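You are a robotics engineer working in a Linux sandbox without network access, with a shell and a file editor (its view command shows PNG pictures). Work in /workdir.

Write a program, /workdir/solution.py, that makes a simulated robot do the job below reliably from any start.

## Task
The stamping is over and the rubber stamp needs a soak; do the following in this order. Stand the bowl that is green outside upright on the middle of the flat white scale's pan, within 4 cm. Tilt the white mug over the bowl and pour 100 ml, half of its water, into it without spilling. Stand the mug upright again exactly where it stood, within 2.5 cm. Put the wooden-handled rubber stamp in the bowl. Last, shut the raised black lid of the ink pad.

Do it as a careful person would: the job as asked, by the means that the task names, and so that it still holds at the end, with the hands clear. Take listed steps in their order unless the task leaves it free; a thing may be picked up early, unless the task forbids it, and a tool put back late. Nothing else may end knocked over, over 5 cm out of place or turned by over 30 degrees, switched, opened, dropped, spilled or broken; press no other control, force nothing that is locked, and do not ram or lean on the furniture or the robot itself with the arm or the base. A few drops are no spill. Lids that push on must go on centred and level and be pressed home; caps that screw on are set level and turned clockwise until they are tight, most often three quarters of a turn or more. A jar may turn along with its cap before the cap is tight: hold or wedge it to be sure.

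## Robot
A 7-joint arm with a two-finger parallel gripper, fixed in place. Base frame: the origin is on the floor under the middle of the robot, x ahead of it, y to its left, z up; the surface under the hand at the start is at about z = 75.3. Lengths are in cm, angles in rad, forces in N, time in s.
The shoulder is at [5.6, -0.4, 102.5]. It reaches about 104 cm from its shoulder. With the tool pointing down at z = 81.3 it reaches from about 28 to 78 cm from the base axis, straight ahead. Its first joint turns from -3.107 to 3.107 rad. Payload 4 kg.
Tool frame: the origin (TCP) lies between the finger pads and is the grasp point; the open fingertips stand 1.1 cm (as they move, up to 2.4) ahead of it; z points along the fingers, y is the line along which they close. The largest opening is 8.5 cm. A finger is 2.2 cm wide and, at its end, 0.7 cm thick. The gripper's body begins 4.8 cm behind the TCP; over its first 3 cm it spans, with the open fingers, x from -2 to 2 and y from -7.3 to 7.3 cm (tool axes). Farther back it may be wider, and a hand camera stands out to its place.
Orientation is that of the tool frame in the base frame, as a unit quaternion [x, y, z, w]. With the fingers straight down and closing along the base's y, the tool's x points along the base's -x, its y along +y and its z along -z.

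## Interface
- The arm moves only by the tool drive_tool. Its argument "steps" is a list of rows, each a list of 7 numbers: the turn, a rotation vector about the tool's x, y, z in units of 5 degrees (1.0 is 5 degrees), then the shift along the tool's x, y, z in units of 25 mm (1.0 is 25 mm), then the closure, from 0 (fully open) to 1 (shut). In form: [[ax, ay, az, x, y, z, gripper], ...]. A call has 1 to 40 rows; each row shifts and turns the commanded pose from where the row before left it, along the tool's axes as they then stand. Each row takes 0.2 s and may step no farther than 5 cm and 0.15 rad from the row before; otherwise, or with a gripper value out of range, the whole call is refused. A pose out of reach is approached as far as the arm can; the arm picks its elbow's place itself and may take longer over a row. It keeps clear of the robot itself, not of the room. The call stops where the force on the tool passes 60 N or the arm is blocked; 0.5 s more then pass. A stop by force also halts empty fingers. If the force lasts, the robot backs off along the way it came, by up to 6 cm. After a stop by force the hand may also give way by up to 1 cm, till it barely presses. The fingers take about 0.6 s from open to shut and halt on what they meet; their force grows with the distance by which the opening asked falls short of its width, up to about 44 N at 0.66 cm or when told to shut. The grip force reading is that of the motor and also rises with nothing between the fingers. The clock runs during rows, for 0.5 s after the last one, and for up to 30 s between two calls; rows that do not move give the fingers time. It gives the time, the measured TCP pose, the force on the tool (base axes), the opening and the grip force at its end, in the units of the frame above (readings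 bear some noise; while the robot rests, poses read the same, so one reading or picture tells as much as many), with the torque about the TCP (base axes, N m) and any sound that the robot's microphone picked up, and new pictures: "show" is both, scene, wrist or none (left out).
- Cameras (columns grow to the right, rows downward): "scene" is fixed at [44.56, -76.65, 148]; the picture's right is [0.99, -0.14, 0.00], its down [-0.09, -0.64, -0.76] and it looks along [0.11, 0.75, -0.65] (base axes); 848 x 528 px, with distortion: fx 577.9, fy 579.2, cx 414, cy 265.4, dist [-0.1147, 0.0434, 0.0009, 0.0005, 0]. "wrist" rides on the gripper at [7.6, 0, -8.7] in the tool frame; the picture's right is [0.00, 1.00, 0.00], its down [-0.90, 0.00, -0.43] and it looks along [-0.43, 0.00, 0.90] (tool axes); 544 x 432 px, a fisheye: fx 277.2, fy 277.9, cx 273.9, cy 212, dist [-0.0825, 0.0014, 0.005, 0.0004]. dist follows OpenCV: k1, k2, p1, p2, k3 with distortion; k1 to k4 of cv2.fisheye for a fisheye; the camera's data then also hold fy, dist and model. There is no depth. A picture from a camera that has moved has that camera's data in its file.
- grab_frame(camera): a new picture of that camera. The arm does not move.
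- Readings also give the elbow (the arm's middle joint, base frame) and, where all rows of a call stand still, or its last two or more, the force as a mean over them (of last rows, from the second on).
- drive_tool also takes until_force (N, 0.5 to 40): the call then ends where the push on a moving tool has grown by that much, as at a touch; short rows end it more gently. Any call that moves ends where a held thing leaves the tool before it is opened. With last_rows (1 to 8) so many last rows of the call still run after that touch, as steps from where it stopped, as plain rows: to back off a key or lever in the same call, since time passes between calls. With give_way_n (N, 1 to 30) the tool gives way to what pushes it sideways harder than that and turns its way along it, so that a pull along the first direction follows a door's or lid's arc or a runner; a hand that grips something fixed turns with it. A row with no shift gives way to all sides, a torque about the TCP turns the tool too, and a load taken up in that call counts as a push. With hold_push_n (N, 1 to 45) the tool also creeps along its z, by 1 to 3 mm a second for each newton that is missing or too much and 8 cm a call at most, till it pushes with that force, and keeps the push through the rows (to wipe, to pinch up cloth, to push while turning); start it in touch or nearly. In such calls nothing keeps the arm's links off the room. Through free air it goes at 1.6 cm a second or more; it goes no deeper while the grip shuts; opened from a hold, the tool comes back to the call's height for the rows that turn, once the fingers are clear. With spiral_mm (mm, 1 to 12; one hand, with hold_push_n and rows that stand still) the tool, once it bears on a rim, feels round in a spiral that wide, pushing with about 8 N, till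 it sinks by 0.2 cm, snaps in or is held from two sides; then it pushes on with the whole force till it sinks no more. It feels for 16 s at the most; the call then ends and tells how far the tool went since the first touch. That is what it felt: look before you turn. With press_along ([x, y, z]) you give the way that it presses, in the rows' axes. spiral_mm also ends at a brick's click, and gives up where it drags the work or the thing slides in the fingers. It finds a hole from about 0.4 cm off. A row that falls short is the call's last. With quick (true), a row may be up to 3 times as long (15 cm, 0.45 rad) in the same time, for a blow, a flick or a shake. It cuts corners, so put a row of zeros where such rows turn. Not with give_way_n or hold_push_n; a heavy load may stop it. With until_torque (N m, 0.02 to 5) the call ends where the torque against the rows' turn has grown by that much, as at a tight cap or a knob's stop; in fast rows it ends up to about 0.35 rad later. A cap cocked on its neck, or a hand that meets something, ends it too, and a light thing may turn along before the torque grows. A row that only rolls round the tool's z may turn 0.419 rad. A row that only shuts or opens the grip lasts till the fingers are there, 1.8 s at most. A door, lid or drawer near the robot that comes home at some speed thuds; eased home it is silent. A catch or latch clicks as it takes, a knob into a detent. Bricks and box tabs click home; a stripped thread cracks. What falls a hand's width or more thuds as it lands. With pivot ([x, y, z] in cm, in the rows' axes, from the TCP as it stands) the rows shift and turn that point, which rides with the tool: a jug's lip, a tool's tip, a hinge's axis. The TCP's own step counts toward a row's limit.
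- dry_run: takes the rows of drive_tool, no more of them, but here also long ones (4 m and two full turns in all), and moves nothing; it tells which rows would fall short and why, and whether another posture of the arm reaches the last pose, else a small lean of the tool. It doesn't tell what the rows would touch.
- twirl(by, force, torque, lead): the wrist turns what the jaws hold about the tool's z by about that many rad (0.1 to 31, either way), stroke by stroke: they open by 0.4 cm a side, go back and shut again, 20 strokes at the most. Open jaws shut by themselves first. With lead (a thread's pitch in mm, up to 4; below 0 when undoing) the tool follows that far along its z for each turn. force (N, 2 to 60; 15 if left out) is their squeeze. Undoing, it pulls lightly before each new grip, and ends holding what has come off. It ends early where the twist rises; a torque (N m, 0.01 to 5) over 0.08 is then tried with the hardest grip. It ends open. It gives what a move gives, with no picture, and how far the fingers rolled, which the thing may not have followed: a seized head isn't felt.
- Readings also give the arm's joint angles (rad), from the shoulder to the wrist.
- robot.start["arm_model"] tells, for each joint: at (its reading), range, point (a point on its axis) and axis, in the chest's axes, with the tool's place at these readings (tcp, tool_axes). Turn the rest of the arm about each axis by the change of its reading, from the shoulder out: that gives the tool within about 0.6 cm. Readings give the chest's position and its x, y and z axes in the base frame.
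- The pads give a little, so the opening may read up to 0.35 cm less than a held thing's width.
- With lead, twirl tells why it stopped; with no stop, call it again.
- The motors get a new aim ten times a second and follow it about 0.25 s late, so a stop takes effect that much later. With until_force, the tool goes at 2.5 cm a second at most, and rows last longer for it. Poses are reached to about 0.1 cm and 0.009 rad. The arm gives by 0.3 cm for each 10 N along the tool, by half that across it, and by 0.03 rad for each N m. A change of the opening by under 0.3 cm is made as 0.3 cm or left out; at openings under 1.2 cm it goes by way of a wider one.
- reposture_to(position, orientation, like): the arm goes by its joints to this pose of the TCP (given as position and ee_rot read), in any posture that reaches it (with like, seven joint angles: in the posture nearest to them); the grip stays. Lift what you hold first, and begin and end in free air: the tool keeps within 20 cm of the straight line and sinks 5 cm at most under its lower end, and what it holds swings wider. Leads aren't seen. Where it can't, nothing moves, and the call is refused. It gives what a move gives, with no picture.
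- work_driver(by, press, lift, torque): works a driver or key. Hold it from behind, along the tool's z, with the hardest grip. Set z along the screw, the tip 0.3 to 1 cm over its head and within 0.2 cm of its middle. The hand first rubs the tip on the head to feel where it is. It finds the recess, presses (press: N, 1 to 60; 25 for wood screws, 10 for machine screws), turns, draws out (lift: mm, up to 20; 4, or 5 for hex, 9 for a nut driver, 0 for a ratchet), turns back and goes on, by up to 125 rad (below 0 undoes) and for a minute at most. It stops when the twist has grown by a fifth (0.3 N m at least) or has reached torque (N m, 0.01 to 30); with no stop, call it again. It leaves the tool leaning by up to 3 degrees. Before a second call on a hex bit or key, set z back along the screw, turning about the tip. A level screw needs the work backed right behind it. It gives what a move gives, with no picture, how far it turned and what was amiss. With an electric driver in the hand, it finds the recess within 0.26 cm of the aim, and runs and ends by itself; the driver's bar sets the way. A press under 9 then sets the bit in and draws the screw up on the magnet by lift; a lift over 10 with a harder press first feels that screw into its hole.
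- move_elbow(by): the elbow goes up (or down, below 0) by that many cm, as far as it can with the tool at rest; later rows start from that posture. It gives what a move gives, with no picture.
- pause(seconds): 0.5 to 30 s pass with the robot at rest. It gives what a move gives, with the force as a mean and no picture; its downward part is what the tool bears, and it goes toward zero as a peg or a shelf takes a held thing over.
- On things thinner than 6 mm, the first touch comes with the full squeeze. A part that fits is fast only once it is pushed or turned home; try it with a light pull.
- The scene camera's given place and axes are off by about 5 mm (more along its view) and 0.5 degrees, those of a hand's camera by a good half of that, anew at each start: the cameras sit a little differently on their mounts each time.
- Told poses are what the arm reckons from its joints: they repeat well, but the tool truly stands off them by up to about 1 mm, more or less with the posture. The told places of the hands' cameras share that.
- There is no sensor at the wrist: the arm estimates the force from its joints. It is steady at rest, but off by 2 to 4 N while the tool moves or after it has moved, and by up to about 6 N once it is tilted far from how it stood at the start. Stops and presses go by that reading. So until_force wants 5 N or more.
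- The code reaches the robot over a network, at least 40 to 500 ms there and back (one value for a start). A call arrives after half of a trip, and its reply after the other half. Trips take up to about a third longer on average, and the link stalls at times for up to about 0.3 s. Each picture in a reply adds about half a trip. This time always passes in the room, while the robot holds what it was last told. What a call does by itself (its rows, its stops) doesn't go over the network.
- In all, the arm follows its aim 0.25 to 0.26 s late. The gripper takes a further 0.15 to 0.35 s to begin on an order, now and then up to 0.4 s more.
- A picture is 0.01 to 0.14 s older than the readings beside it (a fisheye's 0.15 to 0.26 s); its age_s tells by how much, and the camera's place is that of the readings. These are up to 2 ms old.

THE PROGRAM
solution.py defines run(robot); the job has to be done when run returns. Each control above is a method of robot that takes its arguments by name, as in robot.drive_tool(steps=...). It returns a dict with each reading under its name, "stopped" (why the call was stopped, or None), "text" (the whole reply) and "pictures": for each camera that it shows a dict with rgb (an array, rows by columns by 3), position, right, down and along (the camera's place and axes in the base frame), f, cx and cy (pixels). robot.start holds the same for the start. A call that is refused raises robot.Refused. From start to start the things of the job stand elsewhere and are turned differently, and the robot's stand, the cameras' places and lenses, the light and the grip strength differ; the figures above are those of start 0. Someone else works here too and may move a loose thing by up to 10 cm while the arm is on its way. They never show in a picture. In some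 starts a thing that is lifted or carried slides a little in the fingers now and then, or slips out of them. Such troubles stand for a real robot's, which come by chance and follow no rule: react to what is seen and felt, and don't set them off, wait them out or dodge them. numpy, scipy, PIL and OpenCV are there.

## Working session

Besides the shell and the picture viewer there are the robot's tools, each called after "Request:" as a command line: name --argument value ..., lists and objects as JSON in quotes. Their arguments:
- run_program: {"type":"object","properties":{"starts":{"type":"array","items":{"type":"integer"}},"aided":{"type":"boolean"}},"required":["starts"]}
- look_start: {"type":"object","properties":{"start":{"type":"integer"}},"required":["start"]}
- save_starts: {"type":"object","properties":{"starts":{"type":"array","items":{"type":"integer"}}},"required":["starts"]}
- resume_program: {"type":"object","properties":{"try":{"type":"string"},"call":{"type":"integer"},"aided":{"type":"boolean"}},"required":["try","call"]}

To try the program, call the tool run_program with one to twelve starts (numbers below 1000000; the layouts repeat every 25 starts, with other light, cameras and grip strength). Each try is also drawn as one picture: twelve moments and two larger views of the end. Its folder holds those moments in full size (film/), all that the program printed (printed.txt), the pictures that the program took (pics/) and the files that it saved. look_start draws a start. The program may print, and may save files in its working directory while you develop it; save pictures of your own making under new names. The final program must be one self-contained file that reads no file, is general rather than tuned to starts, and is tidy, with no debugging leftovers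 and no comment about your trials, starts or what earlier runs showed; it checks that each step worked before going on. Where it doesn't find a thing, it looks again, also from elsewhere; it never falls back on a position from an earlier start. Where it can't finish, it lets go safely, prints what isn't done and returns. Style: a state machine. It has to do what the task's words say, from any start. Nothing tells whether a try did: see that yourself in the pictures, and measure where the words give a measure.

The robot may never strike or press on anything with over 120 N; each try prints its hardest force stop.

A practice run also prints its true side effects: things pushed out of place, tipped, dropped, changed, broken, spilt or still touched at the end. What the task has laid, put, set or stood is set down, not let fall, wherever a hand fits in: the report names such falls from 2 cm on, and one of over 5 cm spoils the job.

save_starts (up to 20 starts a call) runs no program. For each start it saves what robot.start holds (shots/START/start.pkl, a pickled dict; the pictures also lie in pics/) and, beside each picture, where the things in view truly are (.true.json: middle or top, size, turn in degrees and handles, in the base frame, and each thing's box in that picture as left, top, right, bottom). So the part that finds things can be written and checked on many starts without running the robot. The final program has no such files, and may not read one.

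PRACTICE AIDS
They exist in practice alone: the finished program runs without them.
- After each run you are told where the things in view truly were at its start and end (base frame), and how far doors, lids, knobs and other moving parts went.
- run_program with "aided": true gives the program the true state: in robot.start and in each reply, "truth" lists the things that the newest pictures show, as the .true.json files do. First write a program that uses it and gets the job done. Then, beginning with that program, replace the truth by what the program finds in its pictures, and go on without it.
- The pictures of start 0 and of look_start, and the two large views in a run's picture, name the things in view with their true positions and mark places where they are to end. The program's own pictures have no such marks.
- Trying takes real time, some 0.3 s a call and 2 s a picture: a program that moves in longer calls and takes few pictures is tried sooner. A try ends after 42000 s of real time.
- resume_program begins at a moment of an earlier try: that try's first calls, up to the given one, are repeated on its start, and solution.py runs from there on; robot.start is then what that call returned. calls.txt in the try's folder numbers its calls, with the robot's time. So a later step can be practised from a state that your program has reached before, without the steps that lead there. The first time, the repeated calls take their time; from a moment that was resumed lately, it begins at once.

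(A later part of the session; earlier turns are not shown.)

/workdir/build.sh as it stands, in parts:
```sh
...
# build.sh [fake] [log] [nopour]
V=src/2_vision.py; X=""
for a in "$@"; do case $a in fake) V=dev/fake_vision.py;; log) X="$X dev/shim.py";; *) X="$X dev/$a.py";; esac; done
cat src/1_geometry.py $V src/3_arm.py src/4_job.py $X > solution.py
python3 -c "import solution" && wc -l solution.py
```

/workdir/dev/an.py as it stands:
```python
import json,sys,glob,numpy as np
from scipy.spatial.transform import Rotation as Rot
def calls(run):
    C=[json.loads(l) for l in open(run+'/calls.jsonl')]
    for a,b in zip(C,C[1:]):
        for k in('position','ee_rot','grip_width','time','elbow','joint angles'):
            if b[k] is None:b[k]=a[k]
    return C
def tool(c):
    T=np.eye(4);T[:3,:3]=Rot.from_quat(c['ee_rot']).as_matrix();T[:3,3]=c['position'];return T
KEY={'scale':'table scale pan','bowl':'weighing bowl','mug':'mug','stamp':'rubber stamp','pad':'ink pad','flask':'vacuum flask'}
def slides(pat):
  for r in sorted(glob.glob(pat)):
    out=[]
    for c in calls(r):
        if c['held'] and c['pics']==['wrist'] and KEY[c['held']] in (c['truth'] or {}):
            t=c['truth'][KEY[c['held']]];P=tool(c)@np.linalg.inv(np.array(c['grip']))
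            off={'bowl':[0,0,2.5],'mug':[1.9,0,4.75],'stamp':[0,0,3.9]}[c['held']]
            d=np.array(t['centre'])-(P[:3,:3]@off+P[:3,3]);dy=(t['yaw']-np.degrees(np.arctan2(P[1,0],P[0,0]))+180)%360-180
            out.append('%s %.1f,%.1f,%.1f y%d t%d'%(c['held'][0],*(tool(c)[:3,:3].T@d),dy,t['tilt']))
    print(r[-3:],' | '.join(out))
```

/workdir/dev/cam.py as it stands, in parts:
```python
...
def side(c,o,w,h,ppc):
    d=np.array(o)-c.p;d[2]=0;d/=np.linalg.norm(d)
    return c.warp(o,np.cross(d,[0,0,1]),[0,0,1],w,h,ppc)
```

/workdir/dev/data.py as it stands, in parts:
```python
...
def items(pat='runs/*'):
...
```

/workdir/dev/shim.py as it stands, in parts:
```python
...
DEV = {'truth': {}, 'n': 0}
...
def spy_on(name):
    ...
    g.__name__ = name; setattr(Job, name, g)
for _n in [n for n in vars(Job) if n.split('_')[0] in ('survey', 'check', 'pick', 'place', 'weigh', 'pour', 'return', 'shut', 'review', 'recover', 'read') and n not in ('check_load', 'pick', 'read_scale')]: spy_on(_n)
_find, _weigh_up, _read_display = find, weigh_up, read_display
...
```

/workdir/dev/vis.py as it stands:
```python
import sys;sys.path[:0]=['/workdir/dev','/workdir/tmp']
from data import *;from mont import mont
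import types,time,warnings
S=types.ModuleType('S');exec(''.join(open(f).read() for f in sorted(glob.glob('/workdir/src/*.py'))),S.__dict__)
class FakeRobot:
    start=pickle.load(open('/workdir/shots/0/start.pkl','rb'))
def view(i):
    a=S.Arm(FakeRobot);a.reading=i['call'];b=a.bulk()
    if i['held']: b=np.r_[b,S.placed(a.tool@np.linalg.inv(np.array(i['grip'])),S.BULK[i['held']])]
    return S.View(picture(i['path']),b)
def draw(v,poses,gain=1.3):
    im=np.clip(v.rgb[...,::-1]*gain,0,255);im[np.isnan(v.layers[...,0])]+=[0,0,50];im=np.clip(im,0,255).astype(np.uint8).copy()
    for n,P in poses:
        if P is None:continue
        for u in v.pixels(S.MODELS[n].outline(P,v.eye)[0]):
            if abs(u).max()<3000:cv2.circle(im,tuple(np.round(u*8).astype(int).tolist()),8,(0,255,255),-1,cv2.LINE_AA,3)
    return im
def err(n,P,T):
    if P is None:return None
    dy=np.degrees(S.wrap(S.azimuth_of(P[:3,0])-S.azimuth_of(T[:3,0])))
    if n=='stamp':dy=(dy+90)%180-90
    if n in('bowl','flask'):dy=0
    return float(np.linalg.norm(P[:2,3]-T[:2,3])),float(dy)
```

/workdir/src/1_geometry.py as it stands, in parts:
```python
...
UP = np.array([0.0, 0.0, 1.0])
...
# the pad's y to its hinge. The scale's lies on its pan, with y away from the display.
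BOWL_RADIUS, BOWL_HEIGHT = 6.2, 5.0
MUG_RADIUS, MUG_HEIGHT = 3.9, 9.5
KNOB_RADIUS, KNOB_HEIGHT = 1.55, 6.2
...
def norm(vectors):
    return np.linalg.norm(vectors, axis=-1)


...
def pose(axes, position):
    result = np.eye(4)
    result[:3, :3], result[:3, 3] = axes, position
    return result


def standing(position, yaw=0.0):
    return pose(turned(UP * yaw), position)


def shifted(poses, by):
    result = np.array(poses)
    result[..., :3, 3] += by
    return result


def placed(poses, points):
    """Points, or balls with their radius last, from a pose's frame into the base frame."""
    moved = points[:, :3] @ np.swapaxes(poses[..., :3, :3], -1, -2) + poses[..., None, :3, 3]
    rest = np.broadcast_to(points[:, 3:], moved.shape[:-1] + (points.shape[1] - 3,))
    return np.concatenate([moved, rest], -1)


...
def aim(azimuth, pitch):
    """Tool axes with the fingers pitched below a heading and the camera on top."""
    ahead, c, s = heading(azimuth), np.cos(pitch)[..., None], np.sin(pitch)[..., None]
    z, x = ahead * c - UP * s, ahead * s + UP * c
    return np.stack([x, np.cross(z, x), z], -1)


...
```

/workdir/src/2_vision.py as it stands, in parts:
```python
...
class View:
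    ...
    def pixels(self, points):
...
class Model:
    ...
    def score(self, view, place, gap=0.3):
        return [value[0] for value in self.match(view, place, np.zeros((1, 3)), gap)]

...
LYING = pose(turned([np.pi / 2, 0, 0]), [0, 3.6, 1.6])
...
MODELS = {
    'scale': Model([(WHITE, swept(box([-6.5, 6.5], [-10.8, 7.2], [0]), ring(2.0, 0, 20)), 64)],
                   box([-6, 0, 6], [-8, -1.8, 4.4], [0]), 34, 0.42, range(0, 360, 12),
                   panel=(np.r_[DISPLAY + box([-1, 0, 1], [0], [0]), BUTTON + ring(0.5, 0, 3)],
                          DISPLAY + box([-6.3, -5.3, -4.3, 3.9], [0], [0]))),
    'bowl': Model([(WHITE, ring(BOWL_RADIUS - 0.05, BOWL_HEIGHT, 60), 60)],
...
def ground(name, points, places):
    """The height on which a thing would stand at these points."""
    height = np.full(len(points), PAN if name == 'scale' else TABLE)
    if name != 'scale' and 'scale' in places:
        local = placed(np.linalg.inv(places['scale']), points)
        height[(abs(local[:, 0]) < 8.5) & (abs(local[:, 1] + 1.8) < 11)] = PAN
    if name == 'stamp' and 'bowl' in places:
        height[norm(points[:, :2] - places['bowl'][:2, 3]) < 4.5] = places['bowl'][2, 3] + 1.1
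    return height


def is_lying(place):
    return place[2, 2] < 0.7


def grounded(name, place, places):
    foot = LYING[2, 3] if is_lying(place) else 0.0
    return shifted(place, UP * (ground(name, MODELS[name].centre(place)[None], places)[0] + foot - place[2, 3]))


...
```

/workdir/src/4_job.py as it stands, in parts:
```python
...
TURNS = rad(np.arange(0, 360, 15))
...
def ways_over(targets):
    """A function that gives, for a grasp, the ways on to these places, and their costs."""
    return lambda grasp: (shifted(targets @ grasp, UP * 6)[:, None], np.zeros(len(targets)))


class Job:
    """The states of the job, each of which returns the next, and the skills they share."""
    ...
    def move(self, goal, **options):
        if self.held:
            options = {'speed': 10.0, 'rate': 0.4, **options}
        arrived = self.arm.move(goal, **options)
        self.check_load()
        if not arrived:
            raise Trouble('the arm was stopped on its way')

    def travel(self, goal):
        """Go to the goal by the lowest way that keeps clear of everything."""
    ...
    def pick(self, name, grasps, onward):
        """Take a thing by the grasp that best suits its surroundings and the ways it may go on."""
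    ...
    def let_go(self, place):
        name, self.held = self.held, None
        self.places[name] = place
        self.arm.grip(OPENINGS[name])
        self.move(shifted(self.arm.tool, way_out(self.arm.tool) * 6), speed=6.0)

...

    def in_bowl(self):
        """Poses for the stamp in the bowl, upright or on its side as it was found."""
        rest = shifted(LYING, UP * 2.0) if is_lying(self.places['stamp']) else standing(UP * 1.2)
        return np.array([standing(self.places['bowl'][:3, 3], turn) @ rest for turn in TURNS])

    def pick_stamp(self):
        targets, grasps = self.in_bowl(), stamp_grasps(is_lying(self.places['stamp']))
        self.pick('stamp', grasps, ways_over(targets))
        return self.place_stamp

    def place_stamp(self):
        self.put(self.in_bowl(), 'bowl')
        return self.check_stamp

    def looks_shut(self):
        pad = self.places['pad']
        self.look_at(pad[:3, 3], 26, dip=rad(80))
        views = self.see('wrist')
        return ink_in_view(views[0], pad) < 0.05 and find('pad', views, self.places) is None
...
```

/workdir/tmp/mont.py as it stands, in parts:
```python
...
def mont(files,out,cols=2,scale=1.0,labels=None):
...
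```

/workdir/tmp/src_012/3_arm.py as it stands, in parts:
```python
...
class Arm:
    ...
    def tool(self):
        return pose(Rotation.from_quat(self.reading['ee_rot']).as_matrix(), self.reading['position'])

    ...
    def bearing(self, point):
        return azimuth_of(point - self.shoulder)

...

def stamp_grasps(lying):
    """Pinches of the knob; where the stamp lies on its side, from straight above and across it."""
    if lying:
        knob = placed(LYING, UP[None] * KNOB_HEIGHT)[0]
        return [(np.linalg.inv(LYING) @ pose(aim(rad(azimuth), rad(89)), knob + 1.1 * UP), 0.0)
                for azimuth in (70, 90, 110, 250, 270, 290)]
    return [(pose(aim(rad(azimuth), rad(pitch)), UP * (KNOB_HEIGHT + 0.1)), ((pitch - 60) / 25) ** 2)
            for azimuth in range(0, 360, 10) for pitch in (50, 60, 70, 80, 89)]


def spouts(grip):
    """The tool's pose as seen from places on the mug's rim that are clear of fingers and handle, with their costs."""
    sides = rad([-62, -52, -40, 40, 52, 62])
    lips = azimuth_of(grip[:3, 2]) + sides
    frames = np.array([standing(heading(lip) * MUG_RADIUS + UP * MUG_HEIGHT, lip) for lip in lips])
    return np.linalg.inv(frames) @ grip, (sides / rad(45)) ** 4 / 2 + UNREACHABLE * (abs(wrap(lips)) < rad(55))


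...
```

```bash
cd /workdir && for r in runs/017*; do echo $r; sed -n '/STATE place_stamp/,$p' $r/log.txt | grep "vision err\|EXC\|stamp 1 best\|STATE [cp]" | cut -c1-100 | head -24; done
```

```text
runs/017_start324
STATE place_stamp call 29 t 67.7 q [-0.76, 0.83, -0.34, 1.52, 0.29, 0.5, 0.1]
  EXC Trouble('the stamp has slipped out of the fingers')
STATE check_stamp call 33 t 74.7 q [-1.08, 0.92, -0.73, 1.14, 0.03, 1.08, 0.46]
    find@37 stamp 1 best 0.47 old 0.32 d 0.3 [61.74, -28.06, 76.6, 159.4, 90.0]
STATE pick_stamp call 37 t 78.2 q [0.12, 0.56, 0.56, 2.08, -0.04, -0.09, -0.41]
    find@41 stamp 1 best 0.42 old 0.42 d 0.3 [61.52, -28.28, 76.6, 158.0, 90.0]
    vision err stamp in tool axes [-4.1  -1.64] mount [0.11 0.29]
    find@45 stamp 1 best 0.37 old 0.37 d 0.7 [61.66, -27.59, 76.6, 157.4, 90.0]
STATE place_stamp call 46 t 92.4 q [-0.16, 1.02, 0.46, 1.17, -0.43, 1.04, -0.95]
STATE place_stamp call 46 t 92.4 q [-0.16, 1.02, 0.46, 1.17, -0.43, 1.04, -0.95]
  EXC Trouble('the stamp has slipped out of the fingers')
  EXC Trouble('the stamp has slipped out of the fingers')
STATE check_stamp call 51 t 99.8 q [-0.12, 0.88, 0.44, 0.91, -0.33, 1.4, -0.9]
    find@55 stamp 1 best 0.57 old 0.49 d 4.2 [65.07, -20.47, 75.0, 55.2, 0.0]
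STATE pick_stamp call 55 t 103.7 q [-0.34, 0.55, 0.08, 1.79, -0.14, 0.27, 0.14]
    find@59 stamp 1 best 0.47 old 0.42 d 0.3 [65.17, -20.22, 75.0, 61.0, 0.0]
    vision err stamp in tool axes [-0.45  0.84] mount [0.11 0.29]
    find@63 stamp 1 best 0.46 old 0.42 d 1.2 [64.17, -20.92, 75.0, 29.4, 0.0]
  EXC Trouble('the stamp has been moved')
STATE check_stamp call 67 t 120.0 q [-0.93, 0.66, -0.64, 1.75, -0.02, 0.24, 0.62]
    find@71 stamp 1 best 0.53 old 0.51 d 0.9 [64.97, -20.47, 75.0, 34.0, 0.0]
STATE pick_stamp call 71 t 121.6 q [-0.71, 0.55, -0.35, 1.84, -0.03, 0.28, 0.4]
    find@75 stamp 1 best 0.46 old 0.45 d 1.4 [63.77, -21.22, 75.0, 36.2, 0.0]
  EXC Trouble('the stamp has been moved')
runs/017_start331
STATE place_stamp call 29 t 62.7 q [-0.34, 0.72, 0.26, 1.73, -0.61, 0.44, 0.74]
  EXC Trouble('the stamp has slipped out of the fingers')
STATE check_stamp call 37 t 77.1 q [-0.99, 0.61, -0.25, 1.8, -1.11, 0.64, 1.42]
    find@41 stamp 1 best 0.68 old 0.68 d 1.0 [60.02, -24.73, 75.0, 39.8, 0.0]
STATE pick_stamp call 41 t 80.4 q [0.29, 0.56, 0.7, 2.15, -2.7, 0.12, 2.22]
    find@45 stamp 1 best 0.69 old 0.69 d 0.2 [59.97, -24.53, 75.0, 40.4, 0.0]
    vision err stamp in tool axes [ 0.14 -0.03] mount [-0.16  0.6 ]
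    find@49 stamp 1 best 0.65 old 0.62 d 0.1 [59.92, -24.48, 75.0, 39.8, 0.0]
STATE place_stamp call 50 t 90.9 q [-0.48, 0.74, -0.18, 1.68, -2.59, -0.45, 2.34]
STATE place_stamp call 50 t 90.9 q [-0.48, 0.74, -0.18, 1.68, -2.59, -0.45, 2.34]
STATE check_stamp call 59 t 109.8 q [-0.05, 0.8, -0.39, 1.3, -2.52, -0.85, 2.25]
    find@63 stamp 1 best 0.63 old 0.63 d 0.3 [71.85, 4.95, 76.1, 59.4, 0.0]
STATE check_lid call 63 t 111.7 q [-0.24, 0.62, -0.49, 1.7, -2.39, -0.43, 2.5]
runs/017_start332
STATE place_stamp call 29 t 73.4 q [-1.11, 0.83, -0.42, 1.66, 0.27, 0.23, 0.26]
  EXC Trouble('the stamp has slipped out of the fingers')
STATE check_stamp call 37 t 89.5 q [-1.7, 1.11, -1.14, 1.58, 0.1, 0.46, 0.74]
    find@41 stamp 1 best 0.70 old 0.70 d 0.8 [55.5, -41.75, 75.0, -151.4, 0.0]
STATE pick_stamp call 41 t 92.7 q [-0.72, 0.56, -0.04, 1.78, 0.07, 0.27, -0.06]
    find@45 stamp 1 best 0.71 old 0.71 d 0.1 [55.6, -41.7, 75.0, -151.4, 0.0]
    vision err stamp in tool axes [0.04 0.09] mount [0.06 0.16]
    find@49 stamp 1 best 0.64 old 0.64 d 0.2 [55.4, -41.8, 75.0, -152.8, 0.0]
STATE place_stamp call 50 t 105.9 q [-1.01, 0.83, -0.35, 1.63, 0.13, 0.23, 0.34]
STATE place_stamp call 50 t 105.9 q [-1.01, 0.83, -0.35, 1.63, 0.13, 0.23, 0.34]
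STATE check_stamp call 60 t 132.1 q [0.23, 0.92, 0.15, 1.05, 0.19, 0.72, -0.63]
    find@64 stamp 1 best 0.62 old 0.61 d 0.3 [81.95, 4.95, 76.1, 32.6, 0.0]
STATE check_lid call 64 t 134.7 q [-0.01, 0.77, -0.14, 1.32, 0.21, 0.53, -0.14]
runs/017_start337
STATE place_stamp call 29 t 68.5 q [0.9, 0.7, 0.45, 2.22, 0.83, 0.56, -2.5]
  EXC Trouble('the arm fell short of its aim')
STATE check_stamp call 42 t 89.4 q [0.97, 0.4, 0.5, 2.13, 0.68, 0.88, -2.19]
    find@46 stamp 1 best 0.70 old 0.70 d 0.1 [42.05, 0.45, 75.0, 1.4, 0.0]
STATE pick_stamp call 46 t 93.6 q [-0.2, 0.22, -0.24, 2.16, 0.1, 0.58, -0.1]
    find@50 stamp 1 best 0.70 old 0.70 d 0.2 [42.0, 0.6, 75.0, 2.0, 0.0]
    vision err stamp in tool axes [ 0.26 -0.11] mount [-0.38  0.06]
    find@54 stamp 1 best 0.63 old 0.62 d 0.0 [42.05, 0.6, 75.0, 2.0, 0.0]
STATE place_stamp call 55 t 106.3 q [1.07, 0.77, 0.69, 2.22, 0.55, 0.45, -2.22]
STATE place_stamp call 55 t 106.3 q [1.07, 0.77, 0.69, 2.22, 0.55, 0.45, -2.22]
STATE check_stamp call 64 t 127.8 q [0.14, 1.05, -0.09, 0.88, 0.54, 0.61, -0.68]
    find@68 stamp 1 best 0.47 old 0.47 d 0.5 [90.0, 8.2, 76.1, -117.8, 0.0]
STATE check_lid call 68 t 129.2 q [-0.05, 0.87, -0.28, 1.26, 0.56, 0.35, -0.42]
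```

```bash
cd /workdir && export OMP_NUM_THREADS=1; python3 - <<'E'
import sys;sys.path.insert(0,'dev')
from vis import *
ims=[];L=[]
for i in items('runs/017_start324'):
    if i['cam']=='wrist' and i['n']>=37:
        t=i['T']['rubber stamp'];v=view(i);u=v.pixels(np.array(t['centre']))
        im=draw(v,[('stamp',np.array(i['call']['places']['stamp']))] if 'stamp' in i['call']['places'] and not i['held'] else [],1.5);x,y=np.clip(u.astype(int),[120,110],[424,322])
        ims.append(im[y-110:y+110,x-120:x+120]);L.append('%d %s t%d'%(i['n'],i['state'][:5],t['tilt']))
        print(i['n'],t['centre'],t['tilt'],i['call']['grip_width'],end=' | ')
mont(ims,'tmp/a.png',5,1.1,L)
E
grep "stamp 1 best" runs/017_start324/log.txt | tail -8 | cut -c1-90
```

```text
41 [63.2, -24.2, 76.6] 89 6.24 | 44 [63.2, -24.2, 76.6] 89 6.21 | 54 [64.8, -21.1, 79.0] 31 8.53 | 59 [64.8, -21.1, 79.0] 31 6.21 | 62 [64.8, -21.1, 79.0] 31 6.21 | 70 [64.8, -21.1, 79.0] 31 8.53 | 75 [64.8, -21.1, 79.0] 31 6.21 | 80 [64.8, -21.1, 79.0] 31 8.53 | 85 [64.8, -21.1, 79.0] 31 6.21 | 90 [64.8, -21.1, 79.0] 31 8.53 | 95 [64.8, -21.1, 79.0] 31 6.21 | 98 [64.8, -21.1, 79.0] 31 6.21 | 105 [76.3, 4.6, 86.0] 20 3.0 | 112 [77.0, 7.1, 79.0] 58 8.53 |     find@71 stamp 1 best 0.53 old 0.51 d 0.9 [64.97, -20.47, 75.0, 34.0, 0.0]
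    find@75 stamp 1 best 0.46 old 0.45 d 1.4 [63.77, -21.22, 75.0, 36.2, 0.0]
    find@81 stamp 1 best 0.53 old 0.51 d 1.5 [64.97, -20.37, 75.0, 28.2, 0.0]
    find@85 stamp 1 best 0.49 old 0.48 d 1.5 [63.77, -21.22, 75.0, 34.8, 0.0]
    find@91 stamp 1 best 0.54 old 0.53 d 1.5 [64.97, -20.37, 75.0, 28.6, 0.0]
    find@95 stamp 1 best 0.48 old 0.35 d 0.9 [64.77, -21.27, 75.0, -76.0, 0.0]
    find@99 stamp 1 best 0.45 old 0.28 d 0.6 [64.42, -20.77, 75.0, 109.2, 0.0]
    find@113 stamp 1 best 0.54 old 0.42 d 1.7 [76.86, 3.72, 77.7, 174.0, 90.0]
```

View /workdir/tmp/a.png

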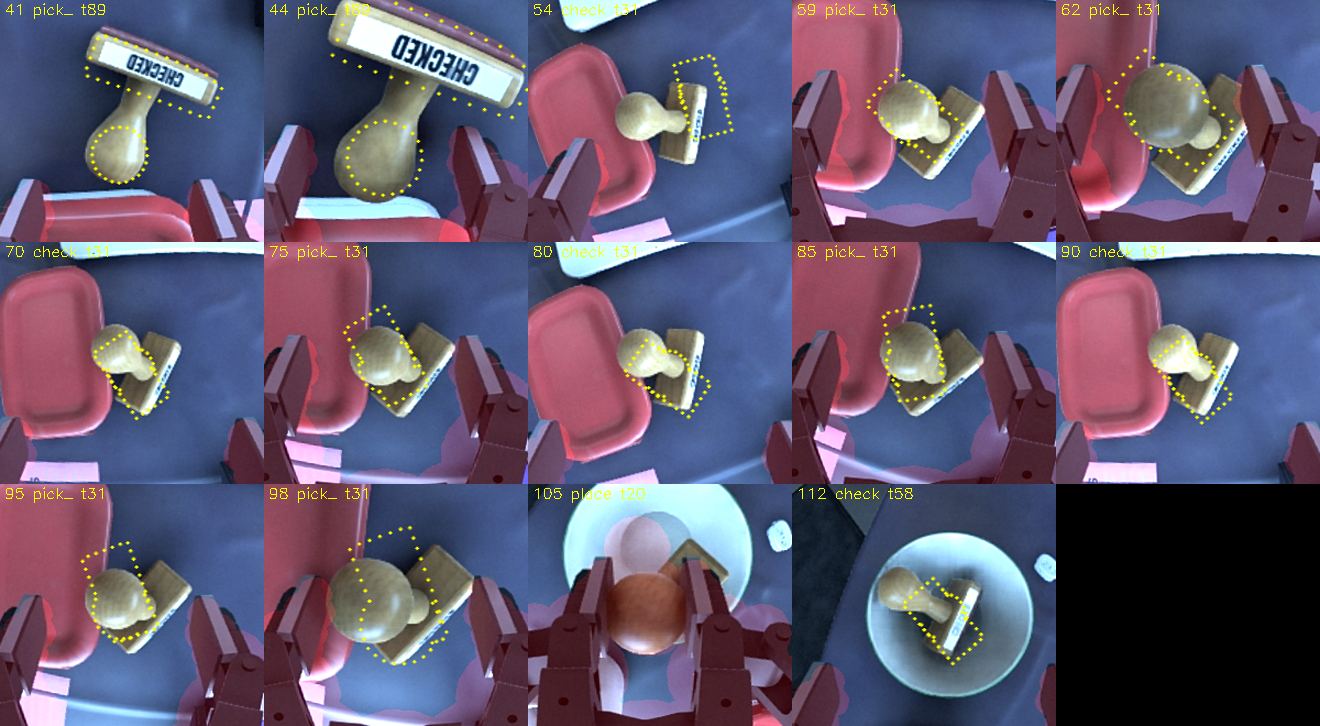

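```bash
cd /workdir && python3 - <<'E'
import sys;sys.path.insert(0,'dev')
from data import *
C=calls('runs/017_start324')
for b in C[42:52]:
    print('    ',b['n'],b['call'],b['state'],b['rows'],b['time'],np.round(b['position'],1),tool(b)[:3,2].round(2),b['grip_width'],b['ft_force'],(b['stopped'] or '')[:60])
E
```

```text
     42 drive_tool pick_stamp 2 86.2 [ 63.6 -22.5  82.7] [-0.   -0.02 -1.  ] 6.24 [-1.0, 0.7, -2.2] 
     43 drive_tool pick_stamp 11 89.0 [ 63.8 -22.4  77.6] [-0.   -0.02 -1.  ] 6.21 [-1.2, 1.4, -1.1] 
     44 grab_frame pick_stamp 0 89.0 [ 63.8 -22.4  77.6] [-0.   -0.02 -1.  ] 6.21 None 
     45 grab_frame pick_stamp 0 89.0 [ 63.8 -22.4  77.6] [-0.   -0.02 -1.  ] 6.21 None 
     46 drive_tool pick_stamp 6 92.4 [ 63.8 -22.5  77.7] [ 0.01 -0.02 -1.  ] 3.05 [-1.6, 0.8, -1.0] 
     47 dry_run place_stamp 4 92.4 [ 63.8 -22.5  77.7] [ 0.01 -0.02 -1.  ] 3.05 None 
     48 drive_tool place_stamp 6 94.5 [ 63.9 -22.5  84.7] [ 0.01 -0.02 -1.  ] 3.08 [-2.0, -1.0, -1.8] 
     49 drive_tool place_stamp 31 96.6 [ 66.4 -18.5  84.8] [ 0.   -0.02 -1.  ] 0.0 [-1.9, 0.3, -1.8] stopped in row 8: the held thing left the tool; the commande
     50 pause recover 0 98.3 [ 66.4 -18.6  84.8] [ 0.01 -0.02 -1.  ] 0.0 [-2.0, 0.4, -1.8] 
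     51 drive_tool recover 4 99.8 [ 66.4 -18.5  93.1] [ 0.01 -0.02 -1.  ] 0.0 [-1.5, 1.2, -3.0] 
```

```bash
cd /workdir && cat > solution.py <<'E'
import numpy as np
def run(robot):
    for k in range(3):
        r = robot.drive_tool(steps=[[0, 0, 0, 0, 0, -0.4 * (k == 1), 1]] * 4, show='both')
        print(r['position'], r['grip_width'], [(t['centre'], t['tilt']) for t in r['truth'] if t['name'] == 'rubber stamp'])
E
```

```text
(no output)
```

Request:
resume_program --try "017_start324" --call 48 --aided true

```text
start 324: the program ran to its end; ended at 99 s after 3 calls; force stops 0; side effects: none; picture: runs/018_start324/film.png
truly, at the start (base frame, cm): weighing bowl middle [77.0, 5.0, 77.5], turned 180.0 degrees; table scale pan top [83.0, -24.7, 76.8], turned 0.0 degrees; mug middle [61.2, 2.0, 79.7], turned -180.0 degrees; rubber stamp middle [61.5, -30.2, 78.9], turned -24.0 degrees; ink pad lid middle [50.4, -27.9, 79.6], turned to 100.0 degrees (shut 0.0, open 180.0); batch card middle [50.5, -13.5, 75.1], turned -2.0 degrees; sponge middle [38.0, -2.0, 76.6]; lid middle [66.0, -16.0, 78.6], turned -172.0 degrees; ink pad middle [50.8, -33.1, 75.8], turned 4.0 degrees; sample box middle [66.0, -16.0, 76.9], turned -172.0 degrees; marker cap middle [37.8, 6.6, 75.9], turned 105.0 degrees; marker pen middle [42.8, 8.0, 75.9], turned 105.0 degrees; flask cup middle [33.0, -57.0, 94.2], turned 180.0 degrees
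truly, at the end (base frame, cm): weighing bowl middle [77.0, 5.0, 77.5], turned 180.0 degrees; table scale pan top [83.0, -24.7, 76.8], turned 0.0 degrees; mug middle [61.2, 2.0, 79.7], turned -180.0 degrees; rubber stamp middle [63.9, -22.0, 78.9], turned -35.0 degrees; ink pad lid middle [50.4, -27.9, 79.6], turned to 100.0 degrees (shut 0.0, open 180.0); lid middle [65.9, -15.8, 78.6], turned -176.0 degrees; sample box middle [65.9, -15.8, 76.9], turned -176.0 degrees; batch card middle [50.5, -13.5, 75.1], turned -2.0 degrees; ink pad middle [50.8, -33.1, 75.8], turned 4.0 degrees; table scale middle [83.0, -26.5, 75.9], turned 0.0 degrees; fitted cord lock slider middle [85.7, -7.6, 75.3], slid to -0.0 (shut 0.0, open 0.3); table scale tare button middle [88.5, -35.1, 76.9], slid to -0.0 (shut 0.0, open 0.2); finished cord lock middle [86.5, -7.5, 75.3], turned -80.0 degrees; finished cord lock middle [84.5, -2.5, 75.3], turned -115.0 degrees; finished cord lock middle [92.0, -8.5, 75.3], turned 140.0 degrees; finished cord lock middle [90.0, -4.0, 75.3], turned -160.0 degrees
truly, parts that move: ink pad lid turns from 0 (shut) to 180 (open) degrees: 100 at the start, 100 to 100 on the way, 100 at the end; table scale tare button slides from 0 (shut) to 2 (open) mm: -0 at the start, -0 to -0 on the way, -0 at the end; fitted cord lock slider slides from 0 (shut) to 3 (open) mm: -0 at the start, -0 to -0 on the way, -0 at the end
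[64.01, -22.5, 85.14] 0.0 [([64.0, -22.0, 78.9], 0)]
[63.85, -22.43, 86.99] 0.0 [([63.9, -22.0, 78.9], 0)]
[63.85, -22.42, 86.98] 0.0 [([63.9, -22.0, 78.9], 0)]
```

```bash
cd /workdir && python3 - <<'E'
p='src/4_job.py';s=open(p).read()
a=s.index("    def in_bowl(self):");b=s.index("    def place_stamp(self):")
s=s[:a]+'''    def in_bowl(self):
        return np.array([standing(self.places['bowl'][:3, 3] + UP * BOWL_FLOOR, turn) for turn in TURNS])

    def pick_stamp(self):
        stamp = self.places['stamp']
        if is_lying(stamp):
            self.pick('stamp', fallen_stamp_grasps(), ways_over(stamp[None]))
            return self.stand_stamp
        self.pick('stamp', stamp_grasps(), ways_over(self.in_bowl()))
        return self.place_stamp

    def stand_stamp(self):
        """Raise a fallen stamp by its knob till it has swung onto its foot."""
        self.move(shifted(self.arm.tool, UP * (KNOB_HEIGHT + 0.3 - LYING[2, 3])), speed=4.0)
        self.let_go(grounded('stamp', standing(self.arm.tool[:3, 3]), self.places))
        return self.check_stamp

'''+s[b:]
open(p,'w').write(s)
p='src/3_arm.py';s=open(p).read()
a=s.index("def stamp_grasps(lying):");b=s.index("def spouts(")
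s=s[:a]+'''def stamp_grasps():
    return [(pose(aim(rad(azimuth), rad(pitch)), UP * (KNOB_HEIGHT + 0.1)), ((pitch - 60) / 25) ** 2)
            for azimuth in range(0, 360, 10) for pitch in (50, 60, 70, 80, 89)]


def fallen_stamp_grasps():
    """Pinches of the knob from above, across a stamp that lies on its side."""
    knob = placed(LYING, UP[None] * KNOB_HEIGHT)[0]
    return [(np.linalg.inv(LYING) @ pose(aim(rad(azimuth), rad(pitch)), knob + 0.8 * UP), ((pitch - 89) / 25) ** 2)
            for azimuth in (80, 90, 100, 260, 270, 280) for pitch in (65, 77, 89)]


'''+s[b:]
open(p,'w').write(s)
p='src/1_geometry.py';s=open(p).read()
s=s.replace("BOWL_RADIUS, BOWL_HEIGHT = 6.2, 5.0","BOWL_RADIUS, BOWL_HEIGHT, BOWL_FLOOR = 6.2, 5.0, 1.15")
open(p,'w').write(s)
p='src/2_vision.py';s=open(p).read()
s=s.replace("places['bowl'][2, 3] + 1.1","places['bowl'][2, 3] + BOWL_FLOOR")
open(p,'w').write(s)
p='dev/shim.py';s=open(p).read()
s=s.replace("'recover', 'read')","'recover', 'read', 'stand')")
open(p,'w').write(s)
E
cat > dev/lying.py <<'E'
def check_bowl(self): return self.check_stamp
def check_lid(self): return None
_pick = Job.pick_stamp
def pick_stamp(self):
    if DEV.get('knocked'): return _pick(self)
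    DEV['knocked'] = True; P = self.places['stamp']; d = P[:3, 1]
    if norm(P[:2, 3] + 8 * d[:2] - self.places['scale'][:2, 3]) < norm(P[:2, 3] - 8 * d[:2] - self.places['scale'][:2, 3]): d = -d
    T = pose(aim(self.arm.bearing(P[:3, 3]), rad(70)), P[:3, 3] + UP * 7.8 - 3.5 * d); self.arm.opening = 0.0
    self.travel(shifted(T, UP * 5)); self.move(T); self.move(shifted(T, 8 * d), speed=6.0); self.move(shifted(T, 8 * d + UP * 8))
    return self.check_stamp
for _f in (check_bowl, check_lid, pick_stamp): setattr(Job, _f.__name__, _f); spy_on(_f.__name__)
E
./build.sh log lying
```

```text
1279 solution.py
```

Request:
run_program --starts '[326,337,332]' --aided true

```text
start 326: the program ran to its end; ended at 252 s after 192 calls; force stops 0; side effects: rubber stamp was let fall 4 cm into its place; picture: runs/019_start326/film.png
truly, at the start (base frame, cm): weighing bowl middle [72.0, 5.0, 77.5], turned 180.0 degrees; table scale pan top [78.0, -24.7, 76.8], turned 0.0 degrees; mug middle [56.2, 2.0, 79.7], turned 180.0 degrees; rubber stamp middle [55.7, -53.9, 78.9], turned 22.0 degrees; ink pad lid middle [45.4, -27.9, 79.6], turned to 100.0 degrees (shut 0.0, open 180.0); ink pad middle [45.7, -33.2, 75.8], turned 4.0 degrees; flask cup middle [28.0, -57.0, 94.2], turned 180.0 degrees; lid middle [61.0, -16.0, 78.6], turned -172.0 degrees; batch card middle [45.5, -13.5, 75.1], turned -2.0 degrees; vacuum flask middle [28.0, -57.0, 85.4], turned 180.0 degrees; sponge middle [33.0, -2.0, 76.6]; table scale middle [78.0, -26.5, 75.9], turned 0.0 degrees
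truly, at the end (base frame, cm): weighing bowl middle [72.0, 5.0, 77.5], turned 180.0 degrees; table scale pan top [78.0, -24.7, 76.8], turned 0.0 degrees; mug middle [56.2, 2.0, 79.7], turned 180.0 degrees; rubber stamp middle [59.3, -63.0, 76.6], turned 23.0 degrees; ink pad lid middle [45.4, -27.9, 79.6], turned to 100.0 degrees (shut 0.0, open 180.0); flask cup middle [28.0, -57.0, 94.2], turned 180.0 degrees; vacuum flask middle [28.0, -57.0, 85.4], turned 180.0 degrees; ink pad middle [45.7, -33.2, 75.8], turned 4.0 degrees; table scale tare button middle [83.5, -35.1, 76.9], slid to -0.0 (shut 0.0, open 0.2); table scale middle [78.0, -26.5, 75.9], turned 0.0 degrees
truly, parts that move: ink pad lid turns from 0 (shut) to 180 (open) degrees: 100 at the start, 100 to 100 on the way, 100 at the end; table scale tare button slides from 0 (shut) to 2 (open) mm: -0 at the start, -0 to -0 on the way, -0 at the end; fitted cord lock slider slides from 0 (shut) to 3 (open) mm: -0 at the start, -0 to -0 on the way, -0 at the end
pick_stamp: no way is within reach
pick_stamp: no way is within reach
pick_stamp: no way is within reach
pick_stamp: no way is within reach
pick_stamp: no way is within reach
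pick_stamp: no way is within reach
pick_stamp: no way is within reach
pick_stamp: no way is within reach
pick_stamp: no way is within reach
pick_stamp: no way is within reach
pick_stamp: no way is within reach
pick_stamp: no way is within reach
Not done: stand the bowl on the scale; pour 100 ml into the bowl; stand the mug back; put the stamp in the bowl; shut the ink pad

start 337: the program ran to its end; ended at 812 s after 568 calls; force stops 0; side effects: none; picture: runs/019_start337/film.png
truly, at the start (base frame, cm): weighing bowl middle [90.0, 8.0, 77.5], turned 90.0 degrees; table scale pan top [60.3, 2.0, 76.8], turned -90.0 degrees; mug middle [81.3, 29.4, 79.7], turned 94.0 degrees; rubber stamp middle [42.1, 0.3, 78.9], turned -178.0 degrees; ink pad lid middle [57.1, 34.6, 79.6], turned to 100.0 degrees (shut 0.0, open 180.0); table scale tare button middle [49.9, -3.5, 76.9], slid to -0.0 (shut 0.0, open 0.2); table scale middle [58.5, 2.0, 75.9], turned -90.0 degrees; lid middle [69.0, 19.0, 78.6], turned 98.0 degrees; sample box middle [69.0, 19.0, 76.9], turned 98.0 degrees; lid middle [71.5, -13.0, 78.1], turned 95.0 degrees; spring tub middle [71.5, -13.0, 76.6], turned 95.0 degrees; fitted cord lock slider middle [77.4, -0.7, 75.3], slid to -0.0 (shut 0.0, open 0.3); finished cord lock middle [77.5, -1.5, 75.3], turned -170.0 degrees; ink pad middle [51.8, 34.3, 75.8], turned -86.0 degrees; finished cord lock middle [76.5, -7.0, 75.3], turned 50.0 degrees
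truly, at the end (base frame, cm): weighing bowl middle [90.0, 8.0, 77.5], turned 90.0 degrees; table scale pan top [60.3, 2.0, 76.8], turned -90.0 degrees; mug middle [81.3, 29.4, 79.7], turned 94.0 degrees; rubber stamp middle [44.2, -16.6, 76.6], turned 121.0 degrees; ink pad lid middle [57.1, 34.6, 79.6], turned to 100.0 degrees (shut 0.0, open 180.0); table scale tare button middle [49.9, -3.5, 76.9], slid to -0.0 (shut 0.0, open 0.2); parts scoop middle [51.0, -42.0, 76.6], turned -98.0 degrees; table scale middle [58.5, 2.0, 75.9], turned -90.0 degrees; lid middle [71.5, -13.0, 78.1], turned 95.0 degrees; spring tub middle [71.5, -13.0, 76.6], turned 95.0 degrees; finished cord lock middle [76.5, -7.0, 75.3], turned 50.0 degrees
truly, parts that move: ink pad lid turns from 0 (shut) to 180 (open) degrees: 100 at the start, 100 to 100 on the way, 100 at the end; table scale tare button slides from 0 (shut) to 2 (open) mm: -0 at the start, -0 to -0 on the way, -0 at the end; fitted cord lock slider slides from 0 (shut) to 3 (open) mm: -0 at the start, -0 to -0 on the way, -0 at the end
pick_stamp: the stamp has been moved
pick_stamp: the stamp has been moved
pick_stamp: the stamp has been moved
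pick_stamp: the stamp has been moved
pick_stamp: the stamp has been moved
pick_stamp: the stamp has been moved
pick_stamp: the stamp has been moved
pick_stamp: the stamp has been moved
pick_stamp: the stamp has been moved
pick_stamp: the stamp has been moved
pick_stamp: the fingers have missed the stamp
recover: the stamp has slipped out of the fingers
Not done: stand the bowl on the scale; pour 100 ml into the bowl; stand the mug back; put the stamp in the bowl; shut the ink pad

start 332: the program ran to its end; ended at 670 s after 464 calls; force stops 0; side effects: none; picture: runs/019_start332/film.png
truly, at the start (base frame, cm): weighing bowl middle [82.0, 5.0, 77.5], turned 180.0 degrees; table scale pan top [88.0, -24.7, 76.8], turned 0.0 degrees; mug middle [66.2, -4.8, 79.7], turned 5.0 degrees; rubber stamp middle [53.3, -42.9, 78.9], turned 20.0 degrees; ink pad lid middle [55.4, -27.9, 79.6], turned to 100.0 degrees (shut 0.0, open 180.0); ink pad middle [55.7, -33.2, 75.8], turned 4.0 degrees; flask cup middle [38.0, -57.0, 94.2], turned 180.0 degrees; batch card middle [55.5, -13.5, 75.1], turned -2.0 degrees; sponge middle [43.0, -2.0, 76.6]; vacuum flask middle [38.0, -57.0, 85.4], turned 180.0 degrees; lid middle [71.0, -16.0, 78.6], turned -172.0 degrees; sample box middle [71.0, -16.0, 76.9], turned -172.0 degrees; marker cap middle [42.8, 6.5, 75.9], turned 105.0 degrees
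truly, at the end (base frame, cm): weighing bowl middle [82.0, 5.0, 77.5], turned 180.0 degrees; table scale pan top [88.0, -24.7, 76.8], turned 0.0 degrees; mug middle [66.2, -4.8, 79.7], turned 5.0 degrees; rubber stamp middle [62.3, -58.3, 76.6], turned -7.0 degrees; ink pad lid middle [55.4, -27.9, 79.6], turned to 100.0 degrees (shut 0.0, open 180.0); flask cup middle [38.0, -57.0, 94.2], turned 180.0 degrees; vacuum flask middle [38.0, -57.0, 85.4], turned 180.0 degrees; ink pad middle [55.7, -33.2, 75.8], turned 4.0 degrees; table scale tare button middle [93.5, -35.1, 76.9], slid to -0.0 (shut 0.0, open 0.2); lid middle [71.0, -16.0, 78.6], turned -172.0 degrees; table scale middle [88.0, -26.5, 75.9], turned 0.0 degrees; sample box middle [71.0, -16.0, 76.9], turned -172.0 degrees
truly, parts that move: ink pad lid turns from 0 (shut) to 180 (open) degrees: 100 at the start, 100 to 100 on the way, 100 at the end; fitted cord lock slider slides from 0 (shut) to 3 (open) mm: -0 at the start, -0 to -0 on the way, -0 at the end; table scale tare button slides from 0 (shut) to 2 (open) mm: -0 at the start, -0 to -0 on the way, -0 at the end
pick_stamp: no way is within reach
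pick_stamp: the stamp has been moved
pick_stamp: no way is within reach
pick_stamp: no way is within reach
pick_stamp: no way is within reach
pick_stamp: no way is within reach
pick_stamp: no way is within reach
pick_stamp: no way is within reach
pick_stamp: no way is within reach
pick_stamp: no way is within reach
pick_stamp: no way is within reach
pick_stamp: no way is within reach
Not done: stand the bowl on the scale; pour 100 ml into the bowl; stand the mug back; put the stamp in the bowl; shut the ink pad
```

```bash
cd /workdir && for r in runs/019*; do echo $r; sed -n '/STATE pick_stamp/,$p' $r/log.txt | grep "EXC\|stamp 1 best\|STATE [s]" | cut -c1-90 | head -14; done
```

```text
runs/019_start326
    find@28 stamp 1 best 0.53 old 0.26 d 1.5 [56.21, -55.27, 76.6, 21.2, 90.0]
    find@32 stamp 1 best 0.54 old 0.53 d 0.7 [56.01, -54.57, 76.6, 21.2, 90.0]
    find@36 stamp 1 best 0.47 old 0.47 d 0.6 [56.16, -55.12, 76.6, 21.2, 90.0]
STATE stand_stamp call 37 t 75.7 q [-0.86, 1.16, -0.1, 0.85, 0.26, 0.71, -0.35]
    find@44 stamp 1 best 0.66 old 0.26 d 5.1 [56.53, -55.65, 76.6, 20.6, 90.0]
    find@48 stamp 1 best 0.65 old 0.65 d 0.1 [56.46, -55.67, 76.6, 20.8, 90.0]
    find@52 stamp 1 best 0.56 old 0.56 d 0.2 [56.51, -55.47, 76.6, 20.8, 90.0]
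    find@56 stamp 1 best 0.49 old 0.47 d 0.4 [56.56, -55.82, 76.6, 20.8, 90.0]
STATE stand_stamp call 57 t 100.0 q [-0.86, 1.19, -0.09, 0.79, 0.25, 0.74, -0.34]
    find@64 stamp 1 best 0.66 old 0.25 d 5.2 [56.82, -56.43, 76.6, 20.0, 90.0]
    find@68 stamp 1 best 0.65 old 0.65 d 0.1 [56.8, -56.37, 76.6, 19.4, 90.0]
    find@72 stamp 1 best 0.56 old 0.56 d 0.2 [56.77, -56.18, 76.6, 20.0, 90.0]
    find@76 stamp 1 best 0.49 old 0.49 d 0.5 [56.89, -56.69, 76.6, 20.0, 90.0]
STATE stand_stamp call 77 t 123.0 q [-0.85, 1.22, -0.08, 0.72, 0.24, 0.78, -0.35]
runs/019_start332
    find@28 stamp 1 best 0.55 old 0.26 d 1.4 [53.67, -44.2, 76.6, 20.0, 90.0]
    find@32 stamp 1 best 0.64 old 0.61 d 0.2 [53.72, -44.05, 76.6, 20.0, 90.0]
    find@36 stamp 1 best 0.49 old 0.49 d 0.5 [53.78, -43.56, 76.6, 18.0, 90.0]
STATE stand_stamp call 37 t 82.3 q [-0.75, 1.05, 0.01, 1.03, 0.07, 0.84, -0.33]
    find@44 stamp 1 best 0.68 old 0.26 d 5.8 [53.68, -44.46, 76.6, 19.4, 90.0]
    find@48 stamp 1 best 0.69 old 0.68 d 0.0 [53.69, -44.49, 76.6, 19.4, 90.0]
    find@52 stamp 1 best 0.62 old 0.61 d 0.3 [53.92, -44.68, 76.6, 18.8, 90.0]
    find@56 stamp 1 best 0.48 old 0.48 d 0.6 [53.67, -44.18, 76.6, 19.4, 90.0]
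STATE stand_stamp call 57 t 110.3 q [-0.76, 1.06, 0.02, 1.02, 0.06, 0.84, -0.33]
    find@64 stamp 1 best 0.68 old 0.26 d 5.6 [54.24, -45.25, 76.6, 16.2, 90.0]
    find@68 stamp 1 best 0.68 old 0.67 d 0.1 [54.17, -45.33, 76.6, 16.2, 90.0]
    find@72 stamp 1 best 0.63 old 0.62 d 0.3 [54.32, -45.53, 76.6, 16.2, 90.0]
    find@76 stamp 1 best 0.48 old 0.47 d 0.5 [54.22, -45.08, 76.6, 16.2, 90.0]
STATE stand_stamp call 77 t 138.1 q [-0.75, 1.08, 0.05, 0.96, 0.04, 0.88, -0.38]
runs/019_start337
    find@28 stamp 1 best 0.40 old 0.15 d 1.0 [42.18, -0.7, 76.6, 2.0, 90.0]
    find@32 stamp 1 best 0.40 old 0.38 d 0.2 [42.18, -0.95, 76.6, -0.6, 90.0]
    find@36 stamp 1 best 0.48 old 0.43 d 1.1 [41.87, 0.15, 76.6, 3.2, 90.0]
  EXC Trouble('the stamp has been moved')
  EXC Trouble('the stamp has been moved')
    find@44 stamp 1 best 0.42 old 0.40 d 0.9 [42.17, -0.75, 76.6, 0.0, 90.0]
    find@48 stamp 1 best 0.40 old 0.40 d 1.5 [43.62, -1.14, 76.6, -13.2, 90.0]
  EXC Trouble('the stamp has been moved')
  EXC Trouble('the stamp has been moved')
    find@54 stamp 1 best 0.47 old 0.32 d 1.6 [42.07, -0.69, 76.6, 2.6, 90.0]
    find@58 stamp 1 best 0.38 old 0.38 d 0.5 [41.72, -1.0, 76.6, 4.4, 90.0]
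    find@62 stamp 1 best 0.45 old 0.43 d 1.1 [41.97, 0.05, 76.6, 2.6, 90.0]
  EXC Trouble('the stamp has been moved')
  EXC Trouble('the stamp has been moved')
```

```bash
cd /workdir && export OMP_NUM_THREADS=1; python3 - <<'E'
import sys;sys.path.insert(0,'dev')
from vis import *
ims=[];L=[]
for r,ns in(('326',(27,32,35,43)),('332',(32,35)),('337',(27,32,35,48))):
  for i in items('runs/019_start'+r):
    if i['cam']=='wrist' and i['n'] in ns:
        t=i['T']['rubber stamp'];v=view(i);u=v.pixels(np.array(t['centre']))
        Ps=[S.shifted(S.standing(np.zeros(3),np.radians(t['yaw'])+k*np.pi)@S.pose(S.LYING[:3,:3],[0,3.9,0]),t['centre']) for k in(0,1)]
        P=max(Ps,key=lambda p:S.MODELS['stamp'].score(v,p)[0])
        im=draw(v,[('stamp',P)],1.3);x,y=np.clip(u.astype(int),[120,110],[424,322])
        ims.append(im[y-110:y+110,x-120:x+120]);L.append('%s.%d t%d'%(r,i['n'],t['tilt']))
mont(ims,'tmp/a.png',5,1.2,L)
print(t)
for r in('326','332'):
  C=calls('runs/019_start'+r)
  for b in C[36:41]: print('    ',b['n'],b['call'],b['state'],b['rows'],np.round(b['position'],1),tool(b)[:3,2].round(2),b['grip_width'],b['ft_force'],(b['stopped'] or '')[:60])
E
ls runs/019_start326/film
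```

```text
{'name': 'rubber stamp', 'centre': [42.3, -5.0, 76.6], 'size': [6.2, 3.2, 7.8], 'yaw': -178.0, 'tilt': 89, 'foot_top_z': [74.9, 78.2], 'handles': [[42.4, -7.2, 76.6]]}
     36 grab_frame pick_stamp 0 [ 58.2 -60.4  77.5] [ 0.22 -0.36 -0.91] 6.2 None 
     37 drive_tool pick_stamp 6 [ 58.3 -60.5  77.9] [ 0.22 -0.36 -0.9 ] 3.08 [-1.0, 1.2, 5.4] 
     38 drive_tool stand_stamp 10 [ 58.3 -60.4  82.3] [ 0.22 -0.36 -0.91] 3.08 [0.3, 0.1, -0.5] 
     39 drive_tool stand_stamp 6 [ 58.3 -60.4  82.4] [ 0.22 -0.36 -0.91] 6.16 [0.4, 0.2, 0.2] 
     40 drive_tool stand_stamp 8 [ 58.2 -60.4  88.4] [ 0.22 -0.36 -0.91] 6.16 [0.6, 0.0, -0.4] 
     36 grab_frame pick_stamp 0 [ 55.8 -49.8  77.3] [ 0.11 -0.2  -0.97] 6.21 None 
     37 drive_tool pick_stamp 6 [ 56.1 -49.8  77.8] [ 0.11 -0.2  -0.97] 3.08 [0.5, 1.0, 5.1] 
     38 drive_tool stand_stamp 10 [ 55.9 -49.8  82.2] [ 0.11 -0.2  -0.97] 3.08 [0.3, -0.5, -0.9] 
     39 drive_tool stand_stamp 6 [ 55.9 -49.8  82.2] [ 0.11 -0.2  -0.97] 6.21 [0.2, -0.4, -0.6] 
     40 drive_tool stand_stamp 8 [ 55.9 -49.8  88.2] [ 0.11 -0.2  -0.97] 6.21 [0.7, -0.5, -0.9] 
00_0s.png
01_31s.png
02_48s.png
03_64s.png
04_87s.png
05_109s.png
06_132s.png
07_151s.png
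08_182s.png
09_206s.png
10_242s.png
11_252s.png
```

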